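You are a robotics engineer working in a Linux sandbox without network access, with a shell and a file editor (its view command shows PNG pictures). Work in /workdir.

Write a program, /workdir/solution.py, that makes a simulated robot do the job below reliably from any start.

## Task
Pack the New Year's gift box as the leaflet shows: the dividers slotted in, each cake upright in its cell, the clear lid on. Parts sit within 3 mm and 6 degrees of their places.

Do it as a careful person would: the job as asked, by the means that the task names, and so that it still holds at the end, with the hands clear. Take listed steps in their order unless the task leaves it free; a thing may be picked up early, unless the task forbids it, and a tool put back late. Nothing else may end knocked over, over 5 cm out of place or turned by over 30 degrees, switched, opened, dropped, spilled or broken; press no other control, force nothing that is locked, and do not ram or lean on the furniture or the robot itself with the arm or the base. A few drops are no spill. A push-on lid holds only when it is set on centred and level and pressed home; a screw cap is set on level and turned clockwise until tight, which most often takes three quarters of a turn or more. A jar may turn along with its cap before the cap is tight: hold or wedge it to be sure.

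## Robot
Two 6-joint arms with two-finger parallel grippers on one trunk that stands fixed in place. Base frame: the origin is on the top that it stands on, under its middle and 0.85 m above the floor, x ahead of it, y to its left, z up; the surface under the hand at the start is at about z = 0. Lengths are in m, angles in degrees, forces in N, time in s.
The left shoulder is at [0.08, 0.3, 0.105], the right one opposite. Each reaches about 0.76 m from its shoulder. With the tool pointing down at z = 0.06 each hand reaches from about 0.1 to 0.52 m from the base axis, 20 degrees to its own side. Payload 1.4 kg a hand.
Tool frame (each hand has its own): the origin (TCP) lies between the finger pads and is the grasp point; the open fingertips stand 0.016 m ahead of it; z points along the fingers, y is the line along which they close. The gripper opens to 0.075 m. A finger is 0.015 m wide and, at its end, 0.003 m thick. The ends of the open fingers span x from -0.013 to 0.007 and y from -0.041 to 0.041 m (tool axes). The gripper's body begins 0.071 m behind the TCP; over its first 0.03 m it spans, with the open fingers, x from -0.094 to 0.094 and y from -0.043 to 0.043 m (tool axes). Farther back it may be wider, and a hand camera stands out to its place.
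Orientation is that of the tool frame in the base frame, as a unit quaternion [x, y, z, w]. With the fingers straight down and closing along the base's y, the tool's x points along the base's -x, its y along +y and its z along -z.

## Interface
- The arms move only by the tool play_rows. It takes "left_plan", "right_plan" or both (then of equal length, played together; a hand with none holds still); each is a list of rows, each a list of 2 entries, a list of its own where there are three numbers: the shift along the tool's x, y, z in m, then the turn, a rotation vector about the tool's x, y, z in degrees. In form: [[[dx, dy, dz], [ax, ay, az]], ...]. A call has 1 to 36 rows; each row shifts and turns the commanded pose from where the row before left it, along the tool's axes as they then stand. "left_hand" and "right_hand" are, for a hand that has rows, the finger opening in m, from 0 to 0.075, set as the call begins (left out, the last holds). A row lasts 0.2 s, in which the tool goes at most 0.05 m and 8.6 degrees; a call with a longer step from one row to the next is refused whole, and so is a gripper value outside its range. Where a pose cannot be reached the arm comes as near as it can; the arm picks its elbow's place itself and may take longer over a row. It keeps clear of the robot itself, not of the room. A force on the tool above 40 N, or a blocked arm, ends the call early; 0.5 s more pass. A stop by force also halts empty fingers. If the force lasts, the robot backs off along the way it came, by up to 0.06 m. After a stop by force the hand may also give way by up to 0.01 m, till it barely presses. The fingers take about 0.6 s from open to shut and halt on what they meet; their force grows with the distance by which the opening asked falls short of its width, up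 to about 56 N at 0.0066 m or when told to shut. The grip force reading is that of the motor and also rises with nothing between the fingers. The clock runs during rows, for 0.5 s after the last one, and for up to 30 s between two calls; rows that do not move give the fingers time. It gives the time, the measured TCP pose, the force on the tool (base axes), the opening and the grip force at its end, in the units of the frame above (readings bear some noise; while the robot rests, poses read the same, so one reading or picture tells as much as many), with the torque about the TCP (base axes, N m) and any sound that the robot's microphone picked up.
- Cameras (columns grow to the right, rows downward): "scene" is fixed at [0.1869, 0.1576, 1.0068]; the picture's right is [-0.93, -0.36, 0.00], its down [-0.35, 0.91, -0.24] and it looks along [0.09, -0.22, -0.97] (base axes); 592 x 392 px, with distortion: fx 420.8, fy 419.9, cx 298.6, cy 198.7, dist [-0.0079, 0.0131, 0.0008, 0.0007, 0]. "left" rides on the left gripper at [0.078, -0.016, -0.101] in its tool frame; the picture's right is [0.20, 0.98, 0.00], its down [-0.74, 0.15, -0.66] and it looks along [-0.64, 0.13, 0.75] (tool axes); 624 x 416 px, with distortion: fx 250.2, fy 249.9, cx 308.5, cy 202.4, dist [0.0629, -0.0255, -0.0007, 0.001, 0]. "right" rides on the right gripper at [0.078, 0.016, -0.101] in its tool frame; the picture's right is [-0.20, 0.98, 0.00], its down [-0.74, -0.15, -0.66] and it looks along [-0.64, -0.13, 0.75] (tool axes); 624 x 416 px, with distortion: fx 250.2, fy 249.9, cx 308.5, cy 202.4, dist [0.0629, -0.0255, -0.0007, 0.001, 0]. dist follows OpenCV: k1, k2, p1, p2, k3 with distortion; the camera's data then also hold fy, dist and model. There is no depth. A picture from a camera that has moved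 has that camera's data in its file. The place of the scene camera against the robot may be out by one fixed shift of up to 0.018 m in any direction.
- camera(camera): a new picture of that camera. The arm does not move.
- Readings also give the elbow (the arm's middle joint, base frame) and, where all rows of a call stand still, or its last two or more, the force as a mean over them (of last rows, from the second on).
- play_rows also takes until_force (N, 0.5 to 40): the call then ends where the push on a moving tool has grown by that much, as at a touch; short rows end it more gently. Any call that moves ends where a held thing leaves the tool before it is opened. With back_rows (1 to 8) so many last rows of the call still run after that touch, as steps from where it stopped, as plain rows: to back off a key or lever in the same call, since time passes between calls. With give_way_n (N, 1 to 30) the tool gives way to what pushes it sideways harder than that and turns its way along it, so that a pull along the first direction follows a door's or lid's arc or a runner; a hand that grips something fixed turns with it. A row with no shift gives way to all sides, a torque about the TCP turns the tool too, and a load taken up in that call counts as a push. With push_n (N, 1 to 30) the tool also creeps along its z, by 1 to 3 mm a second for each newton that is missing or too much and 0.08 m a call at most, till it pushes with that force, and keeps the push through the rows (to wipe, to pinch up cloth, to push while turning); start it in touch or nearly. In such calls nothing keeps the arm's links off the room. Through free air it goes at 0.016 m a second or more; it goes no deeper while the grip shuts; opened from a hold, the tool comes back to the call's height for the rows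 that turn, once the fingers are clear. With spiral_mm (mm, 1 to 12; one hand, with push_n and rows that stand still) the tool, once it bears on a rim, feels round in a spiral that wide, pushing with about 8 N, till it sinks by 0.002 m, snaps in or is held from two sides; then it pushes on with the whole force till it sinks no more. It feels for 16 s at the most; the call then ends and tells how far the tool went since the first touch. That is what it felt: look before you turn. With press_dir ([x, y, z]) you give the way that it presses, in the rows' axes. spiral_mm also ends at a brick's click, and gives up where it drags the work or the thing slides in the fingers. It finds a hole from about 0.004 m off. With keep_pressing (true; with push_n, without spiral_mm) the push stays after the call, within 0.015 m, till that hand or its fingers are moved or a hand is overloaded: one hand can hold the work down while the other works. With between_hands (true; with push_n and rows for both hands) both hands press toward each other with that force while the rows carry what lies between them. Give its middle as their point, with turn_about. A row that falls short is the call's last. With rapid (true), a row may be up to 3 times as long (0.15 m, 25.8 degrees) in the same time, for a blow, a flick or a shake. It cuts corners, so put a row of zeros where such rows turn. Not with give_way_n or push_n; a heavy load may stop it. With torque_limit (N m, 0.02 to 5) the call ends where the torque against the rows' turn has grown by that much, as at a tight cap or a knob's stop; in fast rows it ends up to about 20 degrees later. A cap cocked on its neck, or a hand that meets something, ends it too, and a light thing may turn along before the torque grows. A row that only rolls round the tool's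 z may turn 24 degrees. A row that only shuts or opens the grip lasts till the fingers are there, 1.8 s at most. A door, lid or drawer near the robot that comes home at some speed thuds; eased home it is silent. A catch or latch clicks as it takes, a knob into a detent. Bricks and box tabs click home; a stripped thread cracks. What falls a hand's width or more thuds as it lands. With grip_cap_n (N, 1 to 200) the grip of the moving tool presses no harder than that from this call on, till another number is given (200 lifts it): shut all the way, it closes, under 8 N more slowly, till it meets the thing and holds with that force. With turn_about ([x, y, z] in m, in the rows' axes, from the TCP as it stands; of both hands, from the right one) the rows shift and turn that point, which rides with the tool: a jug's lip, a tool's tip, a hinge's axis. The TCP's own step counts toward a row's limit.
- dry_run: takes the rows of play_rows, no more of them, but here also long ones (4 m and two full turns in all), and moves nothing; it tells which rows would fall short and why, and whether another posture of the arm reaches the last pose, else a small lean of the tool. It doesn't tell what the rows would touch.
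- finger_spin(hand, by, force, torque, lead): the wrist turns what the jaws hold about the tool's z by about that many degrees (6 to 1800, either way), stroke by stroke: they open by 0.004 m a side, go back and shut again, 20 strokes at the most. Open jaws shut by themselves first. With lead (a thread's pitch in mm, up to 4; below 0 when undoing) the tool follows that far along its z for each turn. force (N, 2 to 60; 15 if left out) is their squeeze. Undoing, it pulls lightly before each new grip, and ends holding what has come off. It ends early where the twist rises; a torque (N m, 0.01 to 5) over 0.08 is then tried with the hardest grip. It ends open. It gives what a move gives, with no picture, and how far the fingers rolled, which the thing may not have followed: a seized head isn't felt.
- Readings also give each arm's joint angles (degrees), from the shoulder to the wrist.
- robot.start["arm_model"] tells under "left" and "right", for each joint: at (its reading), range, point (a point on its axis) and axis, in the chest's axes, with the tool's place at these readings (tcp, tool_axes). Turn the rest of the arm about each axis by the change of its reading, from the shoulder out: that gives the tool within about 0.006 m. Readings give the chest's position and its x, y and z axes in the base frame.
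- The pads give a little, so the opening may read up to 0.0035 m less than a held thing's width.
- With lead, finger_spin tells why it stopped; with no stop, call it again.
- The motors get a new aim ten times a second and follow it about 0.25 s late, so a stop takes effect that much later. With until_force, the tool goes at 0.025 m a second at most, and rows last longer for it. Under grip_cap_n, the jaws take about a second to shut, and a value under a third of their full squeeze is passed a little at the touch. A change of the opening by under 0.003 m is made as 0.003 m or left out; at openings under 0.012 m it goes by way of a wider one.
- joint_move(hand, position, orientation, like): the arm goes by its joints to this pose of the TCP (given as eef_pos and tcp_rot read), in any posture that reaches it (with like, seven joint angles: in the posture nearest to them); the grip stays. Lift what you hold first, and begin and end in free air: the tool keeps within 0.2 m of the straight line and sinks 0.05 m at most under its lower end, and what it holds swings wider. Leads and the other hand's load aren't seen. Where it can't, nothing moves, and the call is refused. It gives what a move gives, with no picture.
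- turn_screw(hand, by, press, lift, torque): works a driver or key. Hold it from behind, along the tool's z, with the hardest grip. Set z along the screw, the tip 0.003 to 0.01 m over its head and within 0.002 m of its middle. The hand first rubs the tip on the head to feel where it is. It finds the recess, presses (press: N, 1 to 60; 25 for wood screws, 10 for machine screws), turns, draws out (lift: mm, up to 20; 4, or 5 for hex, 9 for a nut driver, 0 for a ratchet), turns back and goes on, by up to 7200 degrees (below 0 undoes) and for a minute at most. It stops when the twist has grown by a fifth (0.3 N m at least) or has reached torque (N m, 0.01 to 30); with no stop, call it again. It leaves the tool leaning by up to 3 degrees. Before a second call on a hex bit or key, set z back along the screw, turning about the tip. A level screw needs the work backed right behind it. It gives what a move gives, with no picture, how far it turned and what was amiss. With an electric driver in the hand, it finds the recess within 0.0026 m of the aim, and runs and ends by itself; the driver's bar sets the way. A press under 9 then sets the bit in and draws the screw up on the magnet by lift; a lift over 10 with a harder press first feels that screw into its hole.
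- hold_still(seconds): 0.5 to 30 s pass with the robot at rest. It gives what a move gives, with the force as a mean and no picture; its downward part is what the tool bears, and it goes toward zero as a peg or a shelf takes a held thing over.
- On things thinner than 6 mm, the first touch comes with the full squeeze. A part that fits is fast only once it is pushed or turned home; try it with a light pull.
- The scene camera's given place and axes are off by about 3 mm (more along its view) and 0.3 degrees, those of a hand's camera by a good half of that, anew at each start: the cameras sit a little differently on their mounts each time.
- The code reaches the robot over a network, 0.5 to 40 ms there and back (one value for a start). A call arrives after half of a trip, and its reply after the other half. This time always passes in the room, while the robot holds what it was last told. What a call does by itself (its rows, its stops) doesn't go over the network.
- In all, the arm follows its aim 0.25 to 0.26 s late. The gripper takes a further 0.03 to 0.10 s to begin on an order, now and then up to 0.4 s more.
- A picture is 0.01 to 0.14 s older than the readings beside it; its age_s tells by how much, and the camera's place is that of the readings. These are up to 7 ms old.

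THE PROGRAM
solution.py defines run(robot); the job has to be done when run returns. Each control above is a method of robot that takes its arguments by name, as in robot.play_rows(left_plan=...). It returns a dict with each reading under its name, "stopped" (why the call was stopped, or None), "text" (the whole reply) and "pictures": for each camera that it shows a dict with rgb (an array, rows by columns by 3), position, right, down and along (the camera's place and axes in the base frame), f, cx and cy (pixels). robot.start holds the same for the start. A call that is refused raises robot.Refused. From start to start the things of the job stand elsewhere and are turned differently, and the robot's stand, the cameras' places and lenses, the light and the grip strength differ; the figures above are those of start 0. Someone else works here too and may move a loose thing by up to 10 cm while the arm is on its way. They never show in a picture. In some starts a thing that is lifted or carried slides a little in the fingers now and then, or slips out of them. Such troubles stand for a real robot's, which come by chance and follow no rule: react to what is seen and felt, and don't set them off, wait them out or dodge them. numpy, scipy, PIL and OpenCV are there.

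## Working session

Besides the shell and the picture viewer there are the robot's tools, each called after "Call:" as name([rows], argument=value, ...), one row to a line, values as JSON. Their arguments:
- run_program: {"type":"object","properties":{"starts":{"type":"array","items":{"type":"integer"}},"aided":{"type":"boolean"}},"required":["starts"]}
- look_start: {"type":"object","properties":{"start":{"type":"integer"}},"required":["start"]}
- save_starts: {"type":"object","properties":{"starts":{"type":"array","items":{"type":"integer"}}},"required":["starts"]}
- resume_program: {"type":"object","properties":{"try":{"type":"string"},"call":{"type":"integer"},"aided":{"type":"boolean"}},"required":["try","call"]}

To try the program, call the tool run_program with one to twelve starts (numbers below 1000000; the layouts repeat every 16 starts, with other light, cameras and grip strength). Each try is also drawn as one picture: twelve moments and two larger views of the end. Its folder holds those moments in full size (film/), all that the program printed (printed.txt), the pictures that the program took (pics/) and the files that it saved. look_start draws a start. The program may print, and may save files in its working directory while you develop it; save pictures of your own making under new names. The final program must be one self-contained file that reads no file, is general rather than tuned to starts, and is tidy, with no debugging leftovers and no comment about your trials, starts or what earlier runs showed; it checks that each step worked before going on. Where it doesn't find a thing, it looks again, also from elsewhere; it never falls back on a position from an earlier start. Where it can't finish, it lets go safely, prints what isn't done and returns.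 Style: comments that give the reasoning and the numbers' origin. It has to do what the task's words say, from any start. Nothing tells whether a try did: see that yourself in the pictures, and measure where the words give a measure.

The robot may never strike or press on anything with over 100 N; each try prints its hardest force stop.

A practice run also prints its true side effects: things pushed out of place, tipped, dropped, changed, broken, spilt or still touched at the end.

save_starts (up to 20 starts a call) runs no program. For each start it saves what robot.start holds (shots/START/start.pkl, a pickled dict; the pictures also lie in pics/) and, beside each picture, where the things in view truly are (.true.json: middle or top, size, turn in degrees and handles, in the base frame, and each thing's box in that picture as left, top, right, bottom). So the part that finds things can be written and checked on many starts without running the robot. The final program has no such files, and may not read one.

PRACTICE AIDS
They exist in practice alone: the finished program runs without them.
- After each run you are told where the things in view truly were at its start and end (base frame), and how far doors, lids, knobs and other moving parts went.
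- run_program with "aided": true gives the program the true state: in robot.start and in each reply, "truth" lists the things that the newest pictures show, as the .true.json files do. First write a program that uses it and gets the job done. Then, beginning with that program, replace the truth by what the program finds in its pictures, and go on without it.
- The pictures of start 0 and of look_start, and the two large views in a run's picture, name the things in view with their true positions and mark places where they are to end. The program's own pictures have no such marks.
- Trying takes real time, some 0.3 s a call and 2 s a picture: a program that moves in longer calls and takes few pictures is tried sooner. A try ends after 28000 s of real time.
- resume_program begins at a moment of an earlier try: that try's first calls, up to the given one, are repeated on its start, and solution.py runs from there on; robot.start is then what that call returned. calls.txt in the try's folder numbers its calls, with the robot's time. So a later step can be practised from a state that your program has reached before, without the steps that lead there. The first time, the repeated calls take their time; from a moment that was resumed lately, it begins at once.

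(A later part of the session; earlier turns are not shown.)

```bash
cd /workdir && cat src/p3.py src/p4.py
```

```text
# ---------------------------------------------------------------- the arms

JOINTS = [0, 1, 3, 4, 5, 6]  # the third of the seven readings is a fixed dummy
WIDE = 75  # the full opening

# How far a joint's command must lead it before friction lets it move, and half
# the play of its gear (weight keeps shoulder and elbow on one flank); both
# measured by stepping the joints to and fro.
FRICTION = np.array([0.4, 1.0, 0.9, 0.67, 0.6, 0.6])
SAG = np.array([0, -0.12, -0.11, -0.04, 0, 0])  # the lead that the arm's weight asks for
PLAY = np.array([0.17, 0, 0, 0.17, 0.17, 0.17])
# Steps smaller than this move the tool by under 0.3 mm, and friction would
# spoil more than they mend.
LEAST_STEP = np.array([0.04, 0.05, 0.05, 0.1, 0.12, 0.2])

# Likely sizes of the terms of a joint's error, in the order of Arm.true_pose:
# what wanders from move to move, play, zero, four waves of the gear, and the
# bending that comes with the angle of each joint (per 100 degrees).
JOINT_DOUBTS = [0.1, 0.06, 2.5] + [0.35] * 4 + [0.4] * 6
# The same for the hand on the wrist, and for the scene camera's place, which
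# sets the frame that things are found in.
HAND_DOUBTS = [1.5, 1.5, 1.5, 0.15, 0.15, 0.15]
FRAME_DOUBTS = [10, 10, 2, 0.05, 0.05, 0.5]
TERMS = 6 * len(JOINT_DOUBTS)


class Halted(Exception):
    """The robot ended a move early: a knock, or the load left the fingers."""


class Arm:
    """One arm, moved to true poses through a Kalman filter over its errors."""

    def __init__(self, robot, side):
        self.robot, self.side = robot, side
        start = robot.start
        model = start["arm_model"][side]
        chest = np.array(start["chest position"])
        axes = np.array(model["axis"])[JOINTS]
        self.axes = axes / np.linalg.norm(axes, axis=1, keepdims=True)
        self.pivots = 1000 * (np.array(model["point"])[JOINTS] + chest)
        self.home = np.array(model["at"])[JOINTS]
        self.limits = np.array(model["range"])[JOINTS].T
        turn = Rotation.from_matrix(np.array(model["tool_axes"]).T).as_rotvec(degrees=True)
        self.home_pose = rigid(1000 * (model["tcp"] + chest), turn)

        self.errors = np.zeros(TERMS + 12)
        self.errors[1:TERMS:len(JOINT_DOUBTS)] = -PLAY
        self.covariance = spread(*JOINT_DOUBTS * 6, *HAND_DOUBTS, *FRAME_DOUBTS)
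        self.angles = self.home
        self.flanks = np.zeros(6)  # where each gear stands in its play, -1 to 1
        self.leads = np.array([SAG - FRICTION, SAG + FRICTION])  # going down, going up
        self.command = self.home
        self.in_step = True  # whether self.command is what the robot holds
        self.opening, self.squeeze = 1000 * start[side + "_opening"], 0

        # The camera sits some 2 mm off its stated place; the fingers in its
        # picture show by how much.
        picture = Picture(start["pictures"][side])
        self.mount = inverse(self.home_pose) @ picture.pose
        self.mount_covariance = spread(2, 2, 2, 0.17, 0.17, 0.17)
        self.place_camera(picture)

    def place_camera(self, picture):
        fit = Fit(picture, FingerShape(self.mount), np.eye(4), self.mount_covariance)
        if fit.good(30, 0.6):
            self.mount = self.mount @ inverse(fit.pose)
            self.mount_covariance = fit.covariance

    # -- kinematics

    def chain(self, angles):
        """The tool's pose at these joint angles, and its motion per degree of each."""
        pose, axes, pivots = np.eye(4), [], []
        for axis, pivot, turn in zip(self.axes, self.pivots, angles - self.home):
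            axes.append(pose[:3, :3] @ axis)
            pivots.append(moved(pose, pivot))
            step = rigid(turn=axis * turn)
            step[:3, 3] = pivot - step[:3, :3] @ pivot
            pose = pose @ step
        pose = pose @ self.home_pose
        shifts = np.radians(np.cross(axes, pose[:3, 3] - np.array(pivots)))
        return pose, np.hstack([shifts, axes]).T

    def true_pose(self, angles, errors=None):
        """Where the tool truly is when the joints read angles; as chain."""
        errors = self.errors if errors is None else errors
        phase = np.radians(angles)
        terms = np.c_[np.ones(6), self.flanks, np.ones(6), np.sin(phase), np.cos(phase),
                      np.sin(2 * phase), np.cos(2 * phase),
                      np.tile((angles - self.home) / 100, (6, 1))]
        pose, motion = self.chain(angles + (terms * errors[:TERMS].reshape(6, -1)).sum(1))
        return nudge(errors[-6:]) @ pose @ nudge(errors[-12:-6]), motion

    @property
    def pose(self):
        return self.true_pose(self.angles)[0]

    @property
    def camera(self):
        return self.pose @ self.mount

    def solve(self, goal, angles=None, margin=2.0, model=None):
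        """The readings at which the tool is at goal, and how far it falls short.

        The joints stay margin inside their ranges, which leaves room for the
        command's lead.  At a joint's end it is mostly the tilt that gives.
        """
        angles = self.angles if angles is None else angles
        low, high = self.limits[0] + margin, self.limits[1] - margin
        for _ in range(25):
            pose, motion = (model or self.true_pose)(angles)
            miss = np.r_[goal[:3, 3] - pose[:3, 3], six_of(goal @ inverse(pose))[3:]]
            step = np.linalg.solve(motion.T @ motion + 1e-3 * np.eye(6), motion.T @ miss)
            stuck = (angles >= high) & (step > 0) | (angles <= low) & (step < 0)
            if stuck.any():
                step = np.linalg.lstsq(motion * ~stuck, miss, rcond=1e-3)[0]
            angles = np.clip(angles + step / max(1, abs(step).max() / 20), low, high)
            if abs(step).max() < 0.003:
                break
        return angles, np.linalg.norm(miss)

    def elbow_bend(self, goal, margin=5.0):
        """The elbow's angle with the tool at goal (14 is straight); 0 if out of reach."""
        # Upper arm and forearm are 516 long; they end 47 beside the tool's axis, 240 back.
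        wrist = moved(goal, (0, 0, -240)) - self.pivots[0] * (1, 1, 0)
        if np.hypot(np.linalg.norm(wrist[:2]), wrist[2] - self.pivots[1, 2]) > 530:
            return 0
        angles = np.r_[self.bearing(goal[:3, 3]), self.home[1:]]
        angles, short = self.solve(goal, angles, margin)
        return angles[2] if short < 0.5 else 0

    def bearing(self, place):
        """The direction from the arm's foot to a place."""
        x, y = place[:2] - self.pivots[0, :2]
        return np.degrees(np.arctan2(y, x))

    # -- learning its errors

    def expect(self, pose):
        """A pose in the camera's frame, and how it is nudged by each of the errors."""
        def seen(errors):
            return inverse(self.true_pose(self.angles, errors)[0] @ self.mount) @ pose

        guess = seen(self.errors)
        return guess, slopes(lambda errors: six_of(inverse(guess) @ seen(errors)), self.errors)[1]

    def sight(self, picture, shape, pose, hidden):
        """Correct the errors by a picture of a shape that stands at a known pose."""
        guess, slope = self.expect(pose)
        before = slope @ self.covariance @ slope.T
        fit = Fit(picture, shape, guess, before, hidden)
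        # 40 is far beyond the 22 that six honest errors pass once in 1000 times.
        if not fit.good(35, 0.55) or fit.change @ np.linalg.solve(before, fit.change) > 40:
            return False
        gain = self.covariance @ slope.T @ np.linalg.inv(before)
        for _ in range(3):
            self.errors = self.errors + gain @ six_of(inverse(pose) @ self.camera @ fit.pose)
        self.covariance = self.covariance - gain @ (before - fit.covariance) @ gain.T
        return True

    def wander(self, travel):
        """Forget the wandering part of the errors as the joints travel."""
        places = np.arange(0, TERMS, len(JOINT_DOUBTS))
        kept = np.ones(len(self.errors))
        kept[places] = np.exp(-(abs(travel) + 0.5) / 4)
        self.errors = self.errors * kept
        self.covariance = self.covariance * np.outer(kept, kept)
        self.covariance[places, places] += JOINT_DOUBTS[0] ** 2 * (1 - kept[places] ** 2)

    # -- moving

    def read(self, reply, turning_points=(), expected=None):
        """Take in a reply's readings, after a move by way of these joint angles."""
        turn = Rotation.from_quat(reply[self.side + "_tcp_rot"]).as_rotvec(degrees=True)
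        pose = rigid(1000 * np.array(reply[self.side + "_eef_pos"]), turn)
        # The pose reads finer than the joint angles do.
        coarse = np.array(reply[self.side + "_joint angles"])[JOINTS]
        angles = self.solve(pose, coarse, -5, self.chain)[0]
        self.wander(angles - self.angles)
        for point in [point + angles - expected for point in turning_points] + [angles]:
            self.flanks = np.clip(self.flanks + (point - self.angles) / PLAY.max(), -1, 1)
            self.angles = point
        self.opening = 1000 * reply[self.side + "_opening"]
        self.squeeze = reply[self.side + "_grip_force"]

    def play(self, commands, **options):
        """Play rows through these joint commands; returns the last reply."""
        rows, pose = [], self.chain(self.command)[0]
        for command in commands:
            goal = self.chain(command)[0]
            whole = six_of(inverse(pose) @ goal)
            # A row may go 50 mm and 8.6 degrees.
            parts = 1 + int(max(np.linalg.norm(whole[:3]) / 48, np.linalg.norm(whole[3:]) / 8.3))
            for left in range(parts, 0, -1):
                row = six_of(inverse(pose) @ goal) / left
                rows.append([(row[:3] / 1000).tolist(), row[3:].tolist()])
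                pose = pose @ nudge(row)
        self.command = commands[-1]
        for first in range(0, len(rows), 36):
            reply = self.robot.play_rows(**{self.side + "_plan": rows[first:first + 36]}, **options)
            if reply["stopped"] or "out of reach" in reply["text"]:
                self.read(reply)
                self.command, self.in_step = self.angles, False
                raise Halted(reply["stopped"] or "out of reach")
        return reply

    def turn_joints(self, aims, pace=40, opening=None, touching=False):
        """Turn the joints through these angles, the tool at most pace mm a row.

        Each leg is straight in the joints, so each joint turns one way and its
        friction and play can be taken up, in a row of its own, before it starts.
        A joint that is to stay gets no lead: then friction holds it against
        the 0.8 mm or so by which the robot's aim scatters.
        """
        commands, stops = [self.command], []
        at = reading = self.angles
        for aim in aims:
            travel = np.where(abs(aim - at) < LEAST_STEP, 0, aim - at)
            way = np.sign(travel)
            taken_up = at + PLAY * abs(way) * (way - self.flanks)
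            ready, done = (angles + self.lead(way, angles) for angles in (taken_up, taken_up + travel))
            if abs(ready - commands[-1]).max() > 0.3:
                commands.append(ready)
            leg = six_of(inverse(self.chain(at)[0]) @ self.chain(at + travel)[0])
            length = max(np.linalg.norm(leg[:3]), 5.5 * np.linalg.norm(leg[3:]))
            count = 1 + int(1.5 * length / pace)  # the eased leg's top speed is 1.5 its mean
            for share in np.arange(1, count + 1) / count:
                commands.append(ready + (done - ready) * share ** 2 * (3 - 2 * share))
            at = at + travel
            reading = np.where(way, taken_up + travel, reading)
            stops.append(reading)
        options = {} if opening is None else {self.side + "_hand": opening / 1000}
        commands = np.clip(commands[1:] + commands[-1:], *(self.limits + [[0.2], [-0.2]]))
        self.read(self.play(commands, **options), stops[:-1], reading)
        if not touching:
            # Friction differs from robot to robot; a joint that stuck needs more at once.
            surprise = self.command - self.angles - self.lead(way, self.angles)
            stuck = (surprise * way > 0.7 * abs(travel)) & (abs(travel) > 0.2)
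            gain = np.where(stuck, 0.5, 0.12 * (abs(travel) > 0.5))
            self.leads += (way == [[-1], [1]]) * gain * surprise.clip(-0.6, 0.6)

    def lead(self, way, angles):
        """How far the command must lead joints that turn this way (-1, 0 or 1)."""
        down, up = self.leads
        # The shoulder's friction grows with its load: a sixth per 100 mm of reach.
        wrist = moved(self.chain(angles)[0], (0, 0, -200))
        load = 1 + (np.linalg.norm(wrist[:2] - self.pivots[0, :2]) - 300) / 600
        return (up + down) / 2 + way * (up - down) / 2 * (1, load, 1, 1, 1, 1)

    def go(self, *goals, **how):
        """Move the tool through true poses."""
        aims = [self.angles]
        for goal in goals:
            aims.append(self.solve(goal, aims[-1])[0])
        self.turn_joints(aims[1:], **how)

    def trim(self, point, shift, turn):
        """Shift a point that rides with the tool sideways, and turn it about the upright.

        The wrist alone does this, as it slips less than shoulder and elbow do;
        the price is a tilt of 0.3 degrees per mm.
        """
        pose, motion = self.true_pose(self.angles)
        turns = motion[3:, 3:].T
        shifts = motion[:3, 3:].T + np.radians(np.cross(turns, point - pose[:3, 3]))
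        travel = np.linalg.solve(np.c_[shifts[:, :2], turns[:, 2]].T, np.r_[shift[:2], turn])
        self.turn_joints([self.angles + np.r_[0, 0, 0, travel]])

    def stand(self, **options):
        """Play one row that does not move the arm."""
        try:
            self.read(self.play([self.command], **options))
        except Halted:
            pass  # a soft cake that yields is taken for a lost one; the squeeze will tell

    def set_fingers(self, opening, force=200):
        self.stand(**{self.side + "_hand": min(opening, WIDE) / 1000}, grip_cap_n=force)

    def pinch(self, opening):
        """Close the fingers to about this opening, and no farther.

        Fingers that a thing keeps from reaching their order clench by several
        mm more.  A stroke of 2 is made as 3, so with that they do reach it.
        """
        if self.opening < opening + 5.5:
            self.set_fingers(opening + 6)
        self.set_fingers(opening + 3)
        self.set_fingers(self.opening - 2.05)

    def feel(self, count):
        """The squeeze as a mean of some readings; a single one scatters by 0.35 N."""
        squeezes = [self.squeeze]
        while len(squeezes) < count:
            self.stand()
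            squeezes.append(self.squeeze)
        return np.mean(squeezes)

    def get_in_step(self):
        """After a halt the robot's command is unknown: set it anew.  Needs free air."""
        if not self.in_step:
            pose = self.chain(self.angles)[0]
            self.command, self.in_step = self.angles, True
            self.read(self.robot.joint_move(
                hand=self.side, position=(pose[:3, 3] / 1000).tolist(),
                orientation=Rotation.from_matrix(pose[:3, :3]).as_quat().tolist(),
                like=np.insert(self.angles, 2, 0).tolist()))

    # -- the hand

    def picture(self):
        """A picture from the hand's camera, with the hand itself marked as hidden."""
        picture = Picture(self.robot.camera(camera=self.side)["pictures"][self.side])
        pieces = [moved(inverse(self.mount), piece) for piece in hand_pieces(self.opening)]
        picture.hidden = picture.covering(pieces, 3)
        picture.hidden[345:] = 1  # the gripper's body fills the rows below
        return picture


def hand_pieces(opening):
    """Convex pieces round the fingers and the rail that they ride on (tool frame)."""
    knee = [(7, 0, -11), (7, 7.5, -11), (-28, 0, -11), (-28, 7.5, -11)]
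    tip = knee + [(7, 0, 16), (7, 3, 16), (-7, 0, 14), (-7, 3, 14)]
    root = knee + [(7, 0, -70), (7, 26, -54), (7, 26, -70), (-49, 2, -34), (-49, 26, -60)]
    fingers = [(np.array(piece) + (0, opening / 2, 0)) * (1, side, 1)
               for piece in (tip, root) for side in (1, -1)]
    return fingers + [np.array([(x, y, z) for x in (7, -20) for y in (-50, 50) for z in (-62, -100)])]


# ---------------------------------------------------------------- the things

TRAY = 11  # height of the tray's top, which everything stands on
FLOOR = 5  # of the box's floor, and of the flange that the lid stands on, over that


class Kind(NamedTuple):
    """What is known about a kind of part, and how it is handled."""
    name: str
    shape: Shape
    half: tuple  # its footprint: a rectangle,
    radius: float  # widened by this much all round
    height: float
    grip: tuple  # the point between the pads, in its own frame
    width: float  # the opening at which the pads hold it
    force: float  # the squeeze that it is held with
    gape: float  # the opening to come at it with

    @property
    def round(self):
        return self.radius > 0

    @property
    def foot(self):
        return rectangle(*np.add(self.half, 0.7 * self.radius), 0)


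def cake_kind(name, shape, width):
    # In its cell a cake stands 11 above the dividers; the fingertips, 5 below
    # the pads' middle, stay over those.  A cake weighs some 0.2 N; 7 N dent it.
    return Kind(name, shape, (0, 0), 16.5, 38, (0, 0, 33), width, 0.8, 54)


def divider_kind(name, length, slotted):
    # Held 65 from its near end, that end is right under the camera, and the
    # fingers come down in the middle of a cell.  In the rack the cards are 32 apart.
    return Kind(name, card_shape(length, slotted), (length / 2, 1), 0, 27, (65 - length / 2, 0, 20), 2, 30, 22)


LONG = divider_kind("long divider", 174, 27)
SHORT = divider_kind("short divider", 86, 0)
GREEN = cake_kind("green tea cake", cup_cake_shape("green"), 31.5)
PINK = cake_kind("strawberry cake", cup_cake_shape("pink"), 31.5)
CANELE = cake_kind("canele", Shape("brown", [lathe([(16.3, 0), (14.2, 31.3), (12.7, 36)])]), 29.4)
LID = Kind("lid", LidShape(), (51.5, 95.5), 0, 66, (0, 0, 58), 28, 10, 56)
GIFT_BOX = Kind("box", BOX, (52.5, 96.5), 0, 43, (0, 0, 0), 0, 0, 0)  # as high as its cakes

# The leaflet's steps: each part and its pose in the box's frame, where x leads
# away from the robot and y to its left.  The cells are 44 apart.
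STEPS = (
    [(LONG, upright((0, 0, FLOOR), 90))]
    + [(SHORT, upright((0, y, FLOOR))) for y in (44, 0, -44)]
    + [(kind, upright((22, y, FLOOR)))
       for kind, y in zip((GREEN, CANELE, PINK, CANELE), (66, 22, -22, -66))]
    + [(kind, upright((-22, y, FLOOR)))
       for kind, y in zip((CANELE, PINK, CANELE, GREEN), (66, 22, -22, -66))]
    + [(LID, upright((0, 0, FLOOR)))])

# The box's walls, for what they hide: each along the x of its own frame.
WALLS = [(Shape("box", [prism(rectangle(half, 1.5, 0), (0, 0, 27), 200)]), upright(place, yaw))
         for side in (1, -1)
         for half, place, yaw in ((91, (45.5 * side, 0, 0), 90), (47, (0, 89.5 * side, 0), 0))]

# The tray, 330 x 500, in the frame of the box that is bracketed to it.
TRAY_LOW, TRAY_HIGH = np.array([-70, -151]), np.array([260, 349])


class Thing:
    def __init__(self, kind, pose):
        self.kind, self.pose = kind, pose

    @property
    def place(self):
        return self.pose[:3, 3]

    def distance(self, points):
        """How far points lie from the footprint, seen from above."""
        outside = abs(moved(inverse(self.pose), points)[..., :2]) - self.kind.half
        return np.linalg.norm(outside.clip(0), axis=-1) - self.kind.radius


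class TopView:
    """The scene picture as if seen from straight above, 2 mm to the cell."""

    def __init__(self, picture):
        self.picture = picture
        self.grid = np.stack(np.meshgrid(np.arange(60., 680, 2), np.arange(-460., 460, 2), [0],
                                         indexing="ij"), -1)[:, :, 0]

    def filled(self, colour, heights):
        """For each cell, how far the colour shows at all of these heights above it."""
        picture, layers = self.picture, []
        for height in heights:
            pixels = picture.project(moved(inverse(picture.pose), self.grid + (0, 0, TRAY + height)))
            shown = picture.shows(pixels.reshape(-1, 2), picture.hidden).reshape(pixels.shape[:2])
            layers.append(sampled(picture.likeness(colour), pixels) * shown)
        return np.min(layers, 0)

    def candidates(self, kind, half, heights, allowed, count):
        """The best poses of a patch of the kind's colour: full inside, bare round it."""
        view = self.filled(kind.shape.colour, heights)
        size = int(np.linalg.norm(half) / 2) + 6
        cells = self.grid[:2 * size + 1, :2 * size + 1] - self.grid[size, size]
        yaws = [0] if kind.round else np.arange(-90, 90, 3)
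        scores = []
        for yaw in yaws:
            local = abs(moved(upright((0, 0, 0), -yaw), cells)[..., :2])
            beyond = (np.linalg.norm(local, axis=-1) - half[0] if kind.round
                      else (local - half).max(-1))
            inside, around = beyond < 0, (beyond > 3) & (beyond < 10)
            scores.append(cv2.filter2D(view, -1, inside / inside.sum() - around / around.sum()))
        best, yaws = np.max(scores, 0) * allowed, np.take(yaws, np.argmax(scores, 0))
        for _ in range(count):
            cell = np.unravel_index(best.argmax(), best.shape)
            if best[cell] < 0.4:  # a true patch scores 0.5 to 0.95, the rack's wood 0.3
                return
            thing = Thing(kind, upright(self.grid[cell] + (0, 0, TRAY), yaws[cell]))
            yield thing
            best = best * (thing.distance(self.grid) > 14)

    def find(self, kind, half, heights, allowed, count):
        """Up to count things of a kind, set exactly by their outlines."""
        things = []
        for thing in self.candidates(kind, np.array(half), heights, allowed, count):
            guess = inverse(self.picture.pose) @ thing.pose
            fit = Fit(self.picture, kind.shape, guess, spread(4, 4, 0.01, 0.01, 0.01, 3))
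            thing.pose = upright(moved(thing.pose, fit.change[:3]),
                                 0 if kind.round else yaw_of(thing.pose) + fit.change[5])
            if fit.good(10, 0.4):
                things.append(thing)
        return things

    def box(self):
        boxes = self.find(GIFT_BOX, (50, 94), (3, 22), self.grid[..., 0] < 420, 1)
        return boxes[0] if boxes else None

    def loose_things(self, box, kinds):
        """Those of these parts that stand on the tray; round it, other things look alike."""
        local = moved(inverse(box.pose), self.grid)[..., :2]
        allowed = np.all((local > TRAY_LOW + 12) & (local < TRAY_HIGH - 8), -1)
        allowed &= box.distance(self.grid) > 5
        things = []
        card, cake = (7, 13, 19, 24), (4, 17, 30)
        for kind, half, heights in (
                (LID, (52, 8), (42,)), (LONG, (87, 3), card), (SHORT, (43, 3), card),
                (GREEN, (15, 15), cake), (PINK, (15, 15), cake), (CANELE, (15, 15), cake)):
            for thing in self.find(kind, half, heights, allowed, kinds.count(kind)):
                things.append(thing)
                allowed = allowed & (thing.distance(self.grid) > 12)
        return things
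```

```bash
cd /workdir && cat src/p5.py | head -420
```

```text
# ---------------------------------------------------------------- the job

PADS = (0, 0, 11)  # tool frame: the part of the fingers that takes hold
TIPS = np.array([(7, 0, 16), (-7, 0, 14)])  # the corners of their ends
# The gripper's body, as the robot's description bounds it.
BODY = np.array([(x, y, -71) for x in (-94, -47, 0, 47, 94) for y in (-43, 0, 43)], float)
LEANS = (0, 8, 16, 24, 32)


def hand_pose(point, yaw, lean):
    """The tool with its pads at point, the fingers leaning toward the direction yaw."""
    return upright(point, yaw) @ rigid(turn=(0, 180 - lean, 0)) @ inverse(rigid(PADS))


def hold_of(kind, twist, lean):
    """The tool in the part's frame.  Leaning lowers the tips' near corner, so rise."""
    return hand_pose(np.add(kind.grip, (0, 0, lean / 12)), twist, lean)


class Lost(Exception):
    """The load is no longer between the fingers."""


class Move(NamedTuple):
    """How one arm takes a thing, at the pose start, to the pose goal."""
    cost: float
    arm: Arm
    thing: Thing
    hold: np.ndarray
    start: np.ndarray
    goal: np.ndarray


class Job:
    def __init__(self, robot):
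        self.robot = robot
        self.arms = [Arm(robot, "right"), Arm(robot, "left")]
        self.box, self.loose, self.packed = None, [], []
        self.load = None  # the thing in hand
        self.gripped = None  # its shape between the fingers
        self.seat = self.held = None  # its pose in the tool frame: as gripped, as last seen
        self.busy, self.calibrated = list(self.arms), []
        self.eye = Picture(robot.start["pictures"]["scene"]).pose[:3, 3]
        self.swung = False  # whether the parked arms must swing out of the picture

    # -- getting about

    def clear(self, pose, opening, ignore=(), gap=9):
        """Whether the hand and its load keep gap away from everything at this pose."""
        for arm in self.arms:
            # The robot won't bring a hand's camera within about 90 of an arm's foot.
            offset = (pose @ arm.mount)[:3, 3] - arm.pivots[0] * (1, 1, 0)
            if np.linalg.norm(offset[:2]) < 100 and offset[2] < 210:
                return False
        points = [BODY, *hand_pieces(opening)[:4]]
        if self.load:
            foot = self.load.kind.foot
            rim = np.vstack([foot] + [dots(a, b, 12) for a, b in zip(foot, np.roll(foot, 1, 0))])
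            points.append(moved(self.held, rim))
        points = moved(pose, np.vstack(points))
        x, y, z = moved(inverse(self.box.pose), points).T
        # Behind the tray leans the leaflet, at 65 degrees; left of it stands the
        # scale, 70 above it; on the right lie flat packets.
        if np.any((x > 268 + 0.47 * z) | (y > TRAY_HIGH[1] + 20) & (z < 70 + gap)
                  | (y < TRAY_LOW[1] - 10) & (z < 35 + gap)):
            return False
        return not any(np.any((thing.distance(points) < gap) & (z < thing.kind.height + gap))
                       for thing in [self.box] + self.loose if thing not in (*ignore, self.load))

    def travel(self, arm, goal, opening=None):
        """Go to goal, or above it: at the lowest level that passes over everything."""
        for other in self.busy:
            if other is not arm:
                self.park(other)
        self.busy = [arm]
        start, gape = arm.pose, max(arm.opening, opening or 0)
        count = 2 + int(np.linalg.norm(six_of(inverse(start) @ goal) * (1, 1, 1, 2, 2, 2)) / 10)
        lowest = min(start[2, 3], goal[2, 3])
        if self.load:
            # Whatever may have been moved meanwhile, only the lid's bow is over 45 high.
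            lowest = max(lowest, (upright((0, 0, TRAY + 50)) @ inverse(self.held))[2, 3])
        for level in np.arange(lowest, 170, 6):
            ends = [raised(pose, max(0, level - pose[2, 3])) for pose in (start, goal)]
            first, last = (arm.solve(pose)[0] for pose in ends)
            if all(self.clear(arm.true_pose(angles)[0], gape)
                   for angles in np.linspace(first, last, count)):
                break
        if ends[0][2, 3] > start[2, 3] + 2:
            arm.go(ends[0], pace=20)
        arm.get_in_step()
        arm.go(ends[1], pace=25 if self.load else 40, opening=opening)

    def park(self, arm):
        """Draw the arm back beside the tray, out of the other's way and of the picture."""
        outward, foot = np.sign(arm.pivots[0, 1]), arm.pivots[0] * (1, 1, 0)
        # Folded, it stays over its own foot.  If the scene camera stands behind
        # it, it also has to swing out and stretch, to take its elbow out of the view.
        stops = [(20, 200), (70, 300)] if self.swung and outward * self.eye[1] > 0 else [(20, 200)]
        goals = [upright(foot, outward * turn) @ hand_pose((reach, 0, 140), 0, 0) for turn, reach in stops]
        if np.linalg.norm(arm.pose[:3, 3] - goals[-1][:3, 3]) > 30:
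            if arm.pose[2, 3] < 110:
                arm.go(raised(arm.pose, 115 - arm.pose[2, 3]), pace=25)
            arm.get_in_step()
            arm.go(*goals, opening=WIDE)
        arm.in_step = False  # a halt of the other arm resets this one's command too
        self.busy = [other for other in self.busy if other is not arm]

    # -- looking

    def in_box(self, pose):
        return self.box.distance(pose[:3, 3]) == 0

    def overviews(self):
        """Pictures of the whole tray: from the scene camera, then from each hand."""
        for self.swung in (self.swung, True):
            for arm in self.arms:
                self.park(arm)
            yield Picture(self.robot.camera(camera="scene")["pictures"]["scene"])
        for arm in self.arms if self.box else ():
            middle = moved(self.box.pose, np.r_[(TRAY_LOW + TRAY_HIGH) / 2, 0])
            turned = upright(arm.pivots[0] * (1, 1, 0), arm.bearing(middle))
            self.calibrate(arm)
            self.travel(arm, turned @ hand_pose((330, 0, 190), 0, 25), WIDE)
            yield self.look(arm)

    def survey(self, kind):
        """Find the loose parts: all of them if possible, and at least one of this kind."""
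        astray = [thing for thing in self.loose if self.in_box(thing.pose) and thing not in self.packed]
        due = [kind for kind, _ in STEPS[len(self.packed):]]
        for number, picture in enumerate(self.overviews()):
            view = TopView(picture)
            if not self.calibrated:
                self.box = view.box() or self.box
            if self.box is None:
                continue
            found = astray + view.loose_things(self.box, due)
            # A hand sees only a part of the tray.
            self.loose = found + [thing for thing in self.loose if number > 1 and thing.kind is not kind
                                  and not any(other.distance(thing.place) < 15 for other in found)]
            if len(self.loose) >= len(due) or number and any(thing.kind is kind for thing in found):
                return
        raise Unfinished(f"no {kind.name} is to be seen" if self.box else "the box is not to be seen")

    def look(self, arm):
        """Take a picture from the hand, and correct the arm by the box if it shows."""
        picture = arm.picture()
        things = [(thing.kind.shape, inverse(arm.camera) @ thing.pose)
                  for thing in self.packed if thing.kind.round]
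        if self.load:
            things.append((self.gripped, inverse(arm.mount) @ self.held))
        pieces = [piece for shape, pose in things for piece in shape.seen_from(pose)]
        picture.box_seen = arm.sight(picture, BOX, self.box.pose, picture.covering(pieces, 4))
        picture.pose = arm.camera
        return picture

    def calibrate(self, arm):
        """Look at the box from several sides, so that the arm learns its errors."""
        seen, bearing = 0, arm.bearing(self.box.place)
        for turn, height in ((0, 125), (40, 100), (-40, 100), (0, 90), (20, 140), (-20, 140)):
            if arm in self.calibrated:
                return
            # From afar the hand leans, or it would neither reach the box nor see it.
            for short, lean in ((-20, 0), (0, 0), (20, 0), (20, 12), (20, 24), (50, 24), (80, 32), (120, 40)):
                place = moved(upright(self.box.place, bearing + turn), (-short, 0, height))
                goal = hand_pose(place, bearing + turn, lean)
                if arm.elbow_bend(goal) > 40:
                    self.travel(arm, goal, WIDE)
                    picture = self.look(arm)
                    arm.place_camera(picture)
                    seen += picture.box_seen
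                    break
            if seen == 3:
                self.calibrated.append(arm)
        if arm not in self.calibrated:
            raise Unfinished(f"the {arm.side} hand's camera does not make out the box")

    def screen(self, arm, picture, thing, pose):
        """A mask of where a thing at pose has no outline to be seen."""
        eye, place = arm.camera[:3, 3], pose[:3, 3]
        walls = [(shape, self.box.pose @ where) for shape, where in WALLS]
        pieces = []
        for shape, where in walls + [(other.kind.shape, other.pose)
                                     for other in self.loose + self.packed if other is not thing]:
            eye_at, thing_at = moved(inverse(where), [eye, place])
            if shape.colour in ("box", "gold"):
                in_front = eye_at[1] * thing_at[1] < 0
            else:
                in_front = eye_at[:2] @ thing_at[:2] < 0
            # Where things of one colour overlap, there is no edge between them.
            if in_front or shape.colour == thing.kind.shape.colour:
                pieces += shape.seen_from(inverse(arm.camera) @ where)
        return picture.covering(pieces)

    def follow(self, arm, thing, doubt):
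        """Look at a standing thing and note where it is; False if it isn't there."""
        picture = self.look(arm)
        height = TRAY + FLOOR * self.in_box(thing.pose)
        level = raised(thing.pose, height - thing.place[2])
        guess, slope = arm.expect(level)
        before = slope @ arm.covariance @ slope.T + spread(doubt, doubt, 0.5, 0.3, 0.3, doubt / 3)
        fit = Fit(picture, thing.kind.shape, guess, before, self.screen(arm, picture, thing, level))
        if fit.good(20, 0.45):
            turn = 0 if thing.kind.round else fit.change[5]
            thing.pose = upright(moved(level, fit.change[:3]), yaw_of(level) + turn)
        return fit.good(20, 0.45)

    def follow_load(self, arm):
        """Look at the load and note how it sits in the fingers; False if it isn't made out."""
        picture = self.look(arm)
        screen = self.screen(arm, picture, self.load, arm.pose @ self.held)
        pads = inverse(self.seat) @ rigid(PADS)
        _, slope = slopes(lambda six: six_of(pads @ nudge(six) @ inverse(pads)), np.zeros(6))
        # It can slide and pivot in the pads' plane; a card can do nothing else.
        loose = 0.2 if self.load.kind in (LONG, SHORT) else 1
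        firm, slid = (Fit(picture, self.gripped, inverse(arm.mount) @ self.seat,
                          slope @ spread(play, loose, play, loose, 1.3 * play, loose) @ slope.T, screen)
                      for play in (0.8, 5))
        # The freer fit scatters by about 1 mm and 1 degree: a slide is well beyond that.
        slide = np.linalg.solve(slope, slid.change)
        beyond = np.linalg.norm(slide[:3]) > 3 or abs(slide[4]) > (4 if self.load.kind.round else 2.5)
        if beyond and slid.good(25, 0.65) and slid.share > firm.share + 0.2:
            self.seat = self.held = arm.mount @ slid.pose
        elif firm.good(15, 0.5):
            self.held = arm.mount @ firm.pose
        else:
            return False
        return True

    # -- planning

    def stance(self, arm, thing, hold, pose):
        """The easiest way to hold a thing at pose's place: (cost, its pose), or None.

        The robot's aim scatters the more in the joints, the straighter the elbow
        is, so a straight elbow costs; over the box twice as much as elsewhere.
        """
        in_box = self.in_box(pose)
        bearing = arm.bearing(pose[:3, 3]) - yaw_of(hold) - 180
        if thing.kind.round:
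            yaws = bearing + np.array([0, 25, -25, 50, -50, 75, -75])
        else:
            yaws = yaw_of(pose) + np.array([0, 180])
        for turn, yaw in sorted((abs(wrapped(yaw - bearing)), yaw) for yaw in yaws):
            turned = upright(pose[:3, 3], yaw)
            if self.clear(turned @ hold, thing.kind.gape, [thing] + [self.box] * int(in_box), 4):
                bend = arm.elbow_bend(turned @ hold)
                if bend and arm.elbow_bend(raised(turned @ hold, 45), 3) > 30:
                    return turn / 20 + (1 + in_box) * (max(0, 80 - bend) / 10) ** 2, turned
                if thing.kind.round:
                    break
        return None

    def plan(self, things, goal):
        """The easiest Move of one of these things to goal, or None."""
        kind, moves = things[0].kind, []
        twists = (0, 20, -20, 40, -40, 60, -60) if kind is LID else (0,)
        for arm, twist, lean in product(self.arms, twists, LEANS):
            hold = hold_of(kind, twist, lean)
            end = self.stance(arm, things[0], hold, goal)
            for thing in things if end else ():
                start = self.stance(arm, thing, hold, thing.pose)
                if start:
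                    cost = (start[0] + end[0] + (lean / 14) ** 2 + (arm not in self.busy)
                            + np.linalg.norm(thing.place - goal[:3, 3]) / 200)
                    moves.append(Move(cost, arm, thing, hold, start[1], end[1]))
        return min(moves, key=lambda move: move.cost, default=None)

    def free_places(self, kind):
        """Bare places on the tray for a kind of thing, those between the arms first."""
        (x0, y0), (x1, y1) = TRAY_LOW + 45, TRAY_HIGH - 45
        places = moved(self.box.pose, np.mgrid[x0:x1:15, y0:y1:15, :1].reshape(3, -1).T)
        room = np.min([thing.distance(places) for thing in [self.box] + self.loose], 0)
        places = places[room > 48]
        reach = [np.linalg.norm(places[:, :2] - arm.pivots[0, :2], axis=1) for arm in self.arms]
        return places[np.argsort(np.max(reach, 0))]

    def choose(self, things, goal):
        """The next Move: to goal, or to a place from which the other arm does better."""
        best = self.plan(things, goal)
        least = best.cost if best else np.inf
        if least > RELAY_COST and things[0].kind.round:
            for place in self.free_places(things[0].kind)[:1]:
                between = Thing(things[0].kind, upright(place))
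                first, second = self.plan(things, between.pose), self.plan([between], goal)
                if first and second and first.cost + second.cost + RELAY_COST < least:
                    return first
        return best

    # -- handling

    def take(self, move):
        """Grasp a thing.  False if it isn't where it was, or isn't held."""
        arm, thing, kind = move.arm, move.thing, move.thing.kind
        thing.pose = move.start
        # Between its neighbours in the box, a cake leaves 6 mm a side for the fingers.
        gape = min(kind.gape, 41) if kind.round and self.in_box(thing.pose) else kind.gape
        over = kind.height - kind.grip[2] + 5  # the lift that brings the tips level with its top
        self.travel(arm, raised(thing.pose @ move.hold, over + 22), WIDE)
        if not self.follow(arm, thing, 7):
            return False
        arm.go(raised(thing.pose @ move.hold, over + 6), pace=15, opening=gape)
        for lift in (over + 6, 0):
            for _ in range(4):
                if not self.follow(arm, thing, 2):
                    return False
                goal = raised(thing.pose @ move.hold, lift)
                pads = moved(arm.pose, PADS)
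                shift = moved(goal, PADS) - pads
                turn = six_of(goal @ inverse(arm.pose))[3:]
                level = abs(shift[2]) < (4 if lift else 1.5) and abs(turn[:2]).max() < 2.5
                if level and np.linalg.norm(shift[:2]) < (3 if lift else 1.8) and abs(turn[2]) < 2:
                    break
                if level:
                    arm.trim(pads, shift, turn[2])
                else:
                    arm.go(goal, pace=10)
            if lift:
                arm.go(thing.pose @ move.hold, pace=10)
        if not self.close_on(arm, kind):
            return False
        # A cup cake gives by 1 mm of its 32, from top to foot.
        self.gripped = kind.shape.squeezed(0.97) if kind in (GREEN, PINK) else kind.shape
        # The pads have drawn the thing into their middle plane.
        self.load, self.held = thing, inverse(arm.pose) @ thing.pose
        self.seat = self.held = rigid(moved(self.held, kind.grip) * (0, -1, 0)) @ self.held
        return True

    def close_on(self, arm, kind):
        """Close the fingers with the kind's force; False if they don't meet its width."""
        if not kind.round:
            arm.set_fingers(0, kind.force)
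            return abs(arm.opening - kind.width) < 8
        # A cap on the force is passed by far at the touch, so a cake is pinched
        # instead, 1 mm deeper each time, until the force is there.
        opening = kind.width
        for _ in range(6):
            arm.pinch(opening)
            if arm.feel(2) > kind.force:
                return arm.opening < 36
            opening = min(opening + 0.5, arm.opening) - 1
        return False

    def watch(self, arm):
        """Look at the load; if it isn't made out, feel whether it is still there."""
        kind = self.load.kind
        if not self.follow_load(arm):
            # Empty fingers read under 0.3 N, or shut if they were told to.
            if arm.feel(4) < 0.35 if kind.round else arm.opening < kind.width / 4:
                raise Lost

    def aim(self, arm, goal, tolerance, below, above):
        """Bring the load's foot to goal, looking again after each step."""
        kind = self.load.kind
        for attempt in range(9):
            self.watch(arm)
            pose = arm.pose @ self.held
            off = moved(inverse(goal) @ pose, kind.foot) - kind.foot
            turn = six_of(goal @ inverse(pose))[3:]
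            level = -below < off[:, 2].min() and off[:, 2].max() < above and abs(turn[:2]).max() < 3.5
            miss = np.linalg.norm(off[:, :2].mean(0)) if kind.round else abs(off[:, :2]).max()
            if level and miss < tolerance * (1 + attempt / 10):
                return True
            if level and miss < 5:
                arm.trim(pose[:3, 3], goal[:3, 3] - pose[:3, 3], turn[2] * (not kind.round))
            else:
                arm.go(goal @ inverse(self.held), pace=12)
        return False

    def carry(self, arm, *poses, **how):
        """Move the load through these poses."""
        arm.go(*(pose @ inverse(self.held) for pose in poses), **how)

    def lower(self, arm, *poses, slack):
        """Lower the load through poses; False if a corner of it stays slack above the last."""
        self.carry(arm, *poses, pace=5, touching=True)
        self.watch(arm)
        return moved(inverse(poses[-1]) @ arm.pose @ self.held, self.load.kind.foot)[:, 2].max() < slack

    def slot_in(self, arm, goal):
        """Put a divider into its grooves.  The box's rim is 22 above its floor."""
        if self.load.kind is SHORT:
            entered = (self.aim(arm, raised(goal, 34), 1.1, 4.5, 6)
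                       and self.lower(arm, raised(goal, 12), slack=7))
        else:
            # Its lower corners are square, with 1 mm to spare, and the grooves
            # are 3.5 deep.  So the near corner goes in first, halfway out of its
            # groove, and is drawn against the wall while the far one follows.
            def tilted(along, height, tilt):
                return goal @ rigid((along - 87, 0, height), (0, -tilt, 0)) @ rigid((87, 0, 0))

            entered = (self.aim(arm, tilted(0.8, 29, 5), 1.0, 4, 6)
                       and self.lower(arm, tilted(0.8, 14.5, 5), slack=5.5)
                       and self.lower(arm, tilted(-3.5, 14, 5), tilted(-3.5, 11, 0), slack=8))
        return entered and self.lower(arm, raised(goal, -3), slack=6.5)

    def cover(self, arm, goal):
        """Put the lid on."""
        return (self.aim(arm, raised(goal, 45), 2.5, 4.5, 6)
                and self.lower(arm, raised(goal, 32), slack=8)
                and self.aim(arm, raised(goal, 32), 1.1, 4, 5)
                and self.lower(arm, raised(goal, 14), slack=7)
                and self.lower(arm, raised(goal, 3), slack=6)
                and self.aim(arm, raised(goal, 2), 1.3, 4, 4)
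                and self.lower(arm, raised(goal, -3), slack=5.5))

    def set_in(self, arm, goal):
        """Stand a cake in its cell."""
        if not (self.aim(arm, raised(goal, 34), 2, 5, 6) and self.lower(arm, raised(goal, 16), slack=6)):
            return False
        # Fingers that open against the dividers, 27 high, take the box up with
        # them.  So the tips stay above those, even if the cake has to drop by 4.
        tips = moved(inverse(self.held), TIPS)[:, 2].min()
        goal = raised(goal, np.clip(29.5 - tips, 1.5, 4))
        self.carry(arm, goal, pace=6, touching=True)
        return self.aim(arm, goal, 1.2, 2.2, 2.5)

    def set_down(self, arm, goal):
        """Stand the load on the tray."""
        return self.lower(arm, raised(goal, 10), raised(goal, -1), slack=7)
```

```bash
cd /workdir && cat src/p5.py | tail -n +421; cat src/log.py
```

```text
    def put(self, arm, goal):
        """Lift the load and set it down at goal, trying anew if it doesn't go in."""
        kind = self.load.kind
        way = self.cover if kind is LID else self.set_in if kind.round else self.slot_in
        if not self.in_box(goal):
            way = self.set_down
        for attempt in range(6):
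            try:
                if attempt:
                    print("put again", kind.name)
                    self.watch(arm)
                start = arm.pose @ self.held
                lift = max(TRAY + 30, start[2, 3] + 10, (goal[2, 3] + 42) * self.in_box(start)) - start[2, 3]
                self.carry(arm, raised(start, lift / 2), raised(start, lift), pace=10, touching=True)
                self.watch(arm)
                self.travel(arm, raised(goal, 45 if kind is LID else 36) @ inverse(self.held))
                if way(arm, goal):
                    self.load.pose = goal
                    return
            except Halted as reason:
                print("halted", kind.name, str(reason)[:75], arm.opening, arm.squeeze)
        raise Unfinished(f"the {kind.name} does not go into its place")

    def let_go(self, arm):
        """Open by 4 or 5 mm a side, which the next cake leaves room for, and rise."""
        self.load = None
        arm.set_fingers(max(arm.opening + 9, 14))
        start = arm.pose
        arm.go(raised(start, 15), raised(start, 30), pace=10)

    def sits(self, arm, thing, goal):
        """Whether a thing that was just let go is seen at goal.

        3 mm are allowed, and one look can be off by 1.4.
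        """
        misses = []
        for lift, doubt in ((0, 1.5), (20, 1.5), (20, 4)):
            if lift:
                arm.go(raised(arm.pose, lift), pace=20, opening=WIDE)
            if self.follow(arm, thing, doubt):
                misses.append((thing.place - goal[:3, 3])[:2])
                if np.linalg.norm(np.mean(misses, 0)) < 1.5 + 0.3 * len(misses):
                    print(thing.kind.name, *[m.round(1) for m in misses], lift)
                    return True
        print("not seated", thing.kind.name, *[m.round(1) for m in misses])
        return False

    def step(self, kind, slot):
        goal = self.box.pose @ slot
        for attempt in range(8):
            if attempt or self.packed:
                self.survey(kind)
            things = [thing for thing in self.loose if thing.kind is kind]
            move = self.choose([thing for thing in things if self.in_box(thing.pose)] or things, goal)
            if move is None:
                raise Unfinished(f"no arm can bring a {kind.name} to its place")
            self.calibrate(move.arm)
            done = False
            try:
                if self.take(move):
                    self.put(move.arm, move.goal)
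                    done = True
            except (Halted, Lost) as reason:
                print("halted or lost", kind.name, repr(reason))
            if not done:
                print("failed", kind.name, bool(self.load))
            self.let_go(move.arm)
            if done and self.in_box(move.goal) and self.sits(move.arm, move.thing, goal):
                self.packed.append(move.thing)
                return
        raise Unfinished(f"a {kind.name} could not be packed")


RELAY_COST = 10


def run(robot):
    job = Job(robot)
    try:
        job.survey(LONG)
        for kind, slot in STEPS:
            job.step(kind, slot)
        for arm in job.arms:
            job.park(arm)
    except (Unfinished, Halted) as reason:
        print("Not done:", reason)


# ================= DEV LOGGING (not part of the final program)
import pickle as _pk, traceback as _tb
_LOG=[]
def _strip(r):
    r=dict(r)
    if r.get('pictures'): r['pictures']={c:{k:v for k,v in p.items() if k!='rgb'} for c,p in r['pictures'].items()}
    return r
class _Rec:
    def __init__(s,robot): s._r=robot;s.start=robot.start;s.Refused=robot.Refused
    def __getattr__(s,n):
        f=getattr(s._r,n)
        def call(**k):
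            r=f(**k);_LOG.append((n,k,_strip(r)));return r
        return call
_run=run
def run(robot):
    try: _run(_Rec(robot));_Rec(robot).camera(camera='scene')
    except Exception: print(_tb.format_exc()[-1500:])
    _pk.dump((robot.start,_LOG),open('log.pkl','wb'))
```

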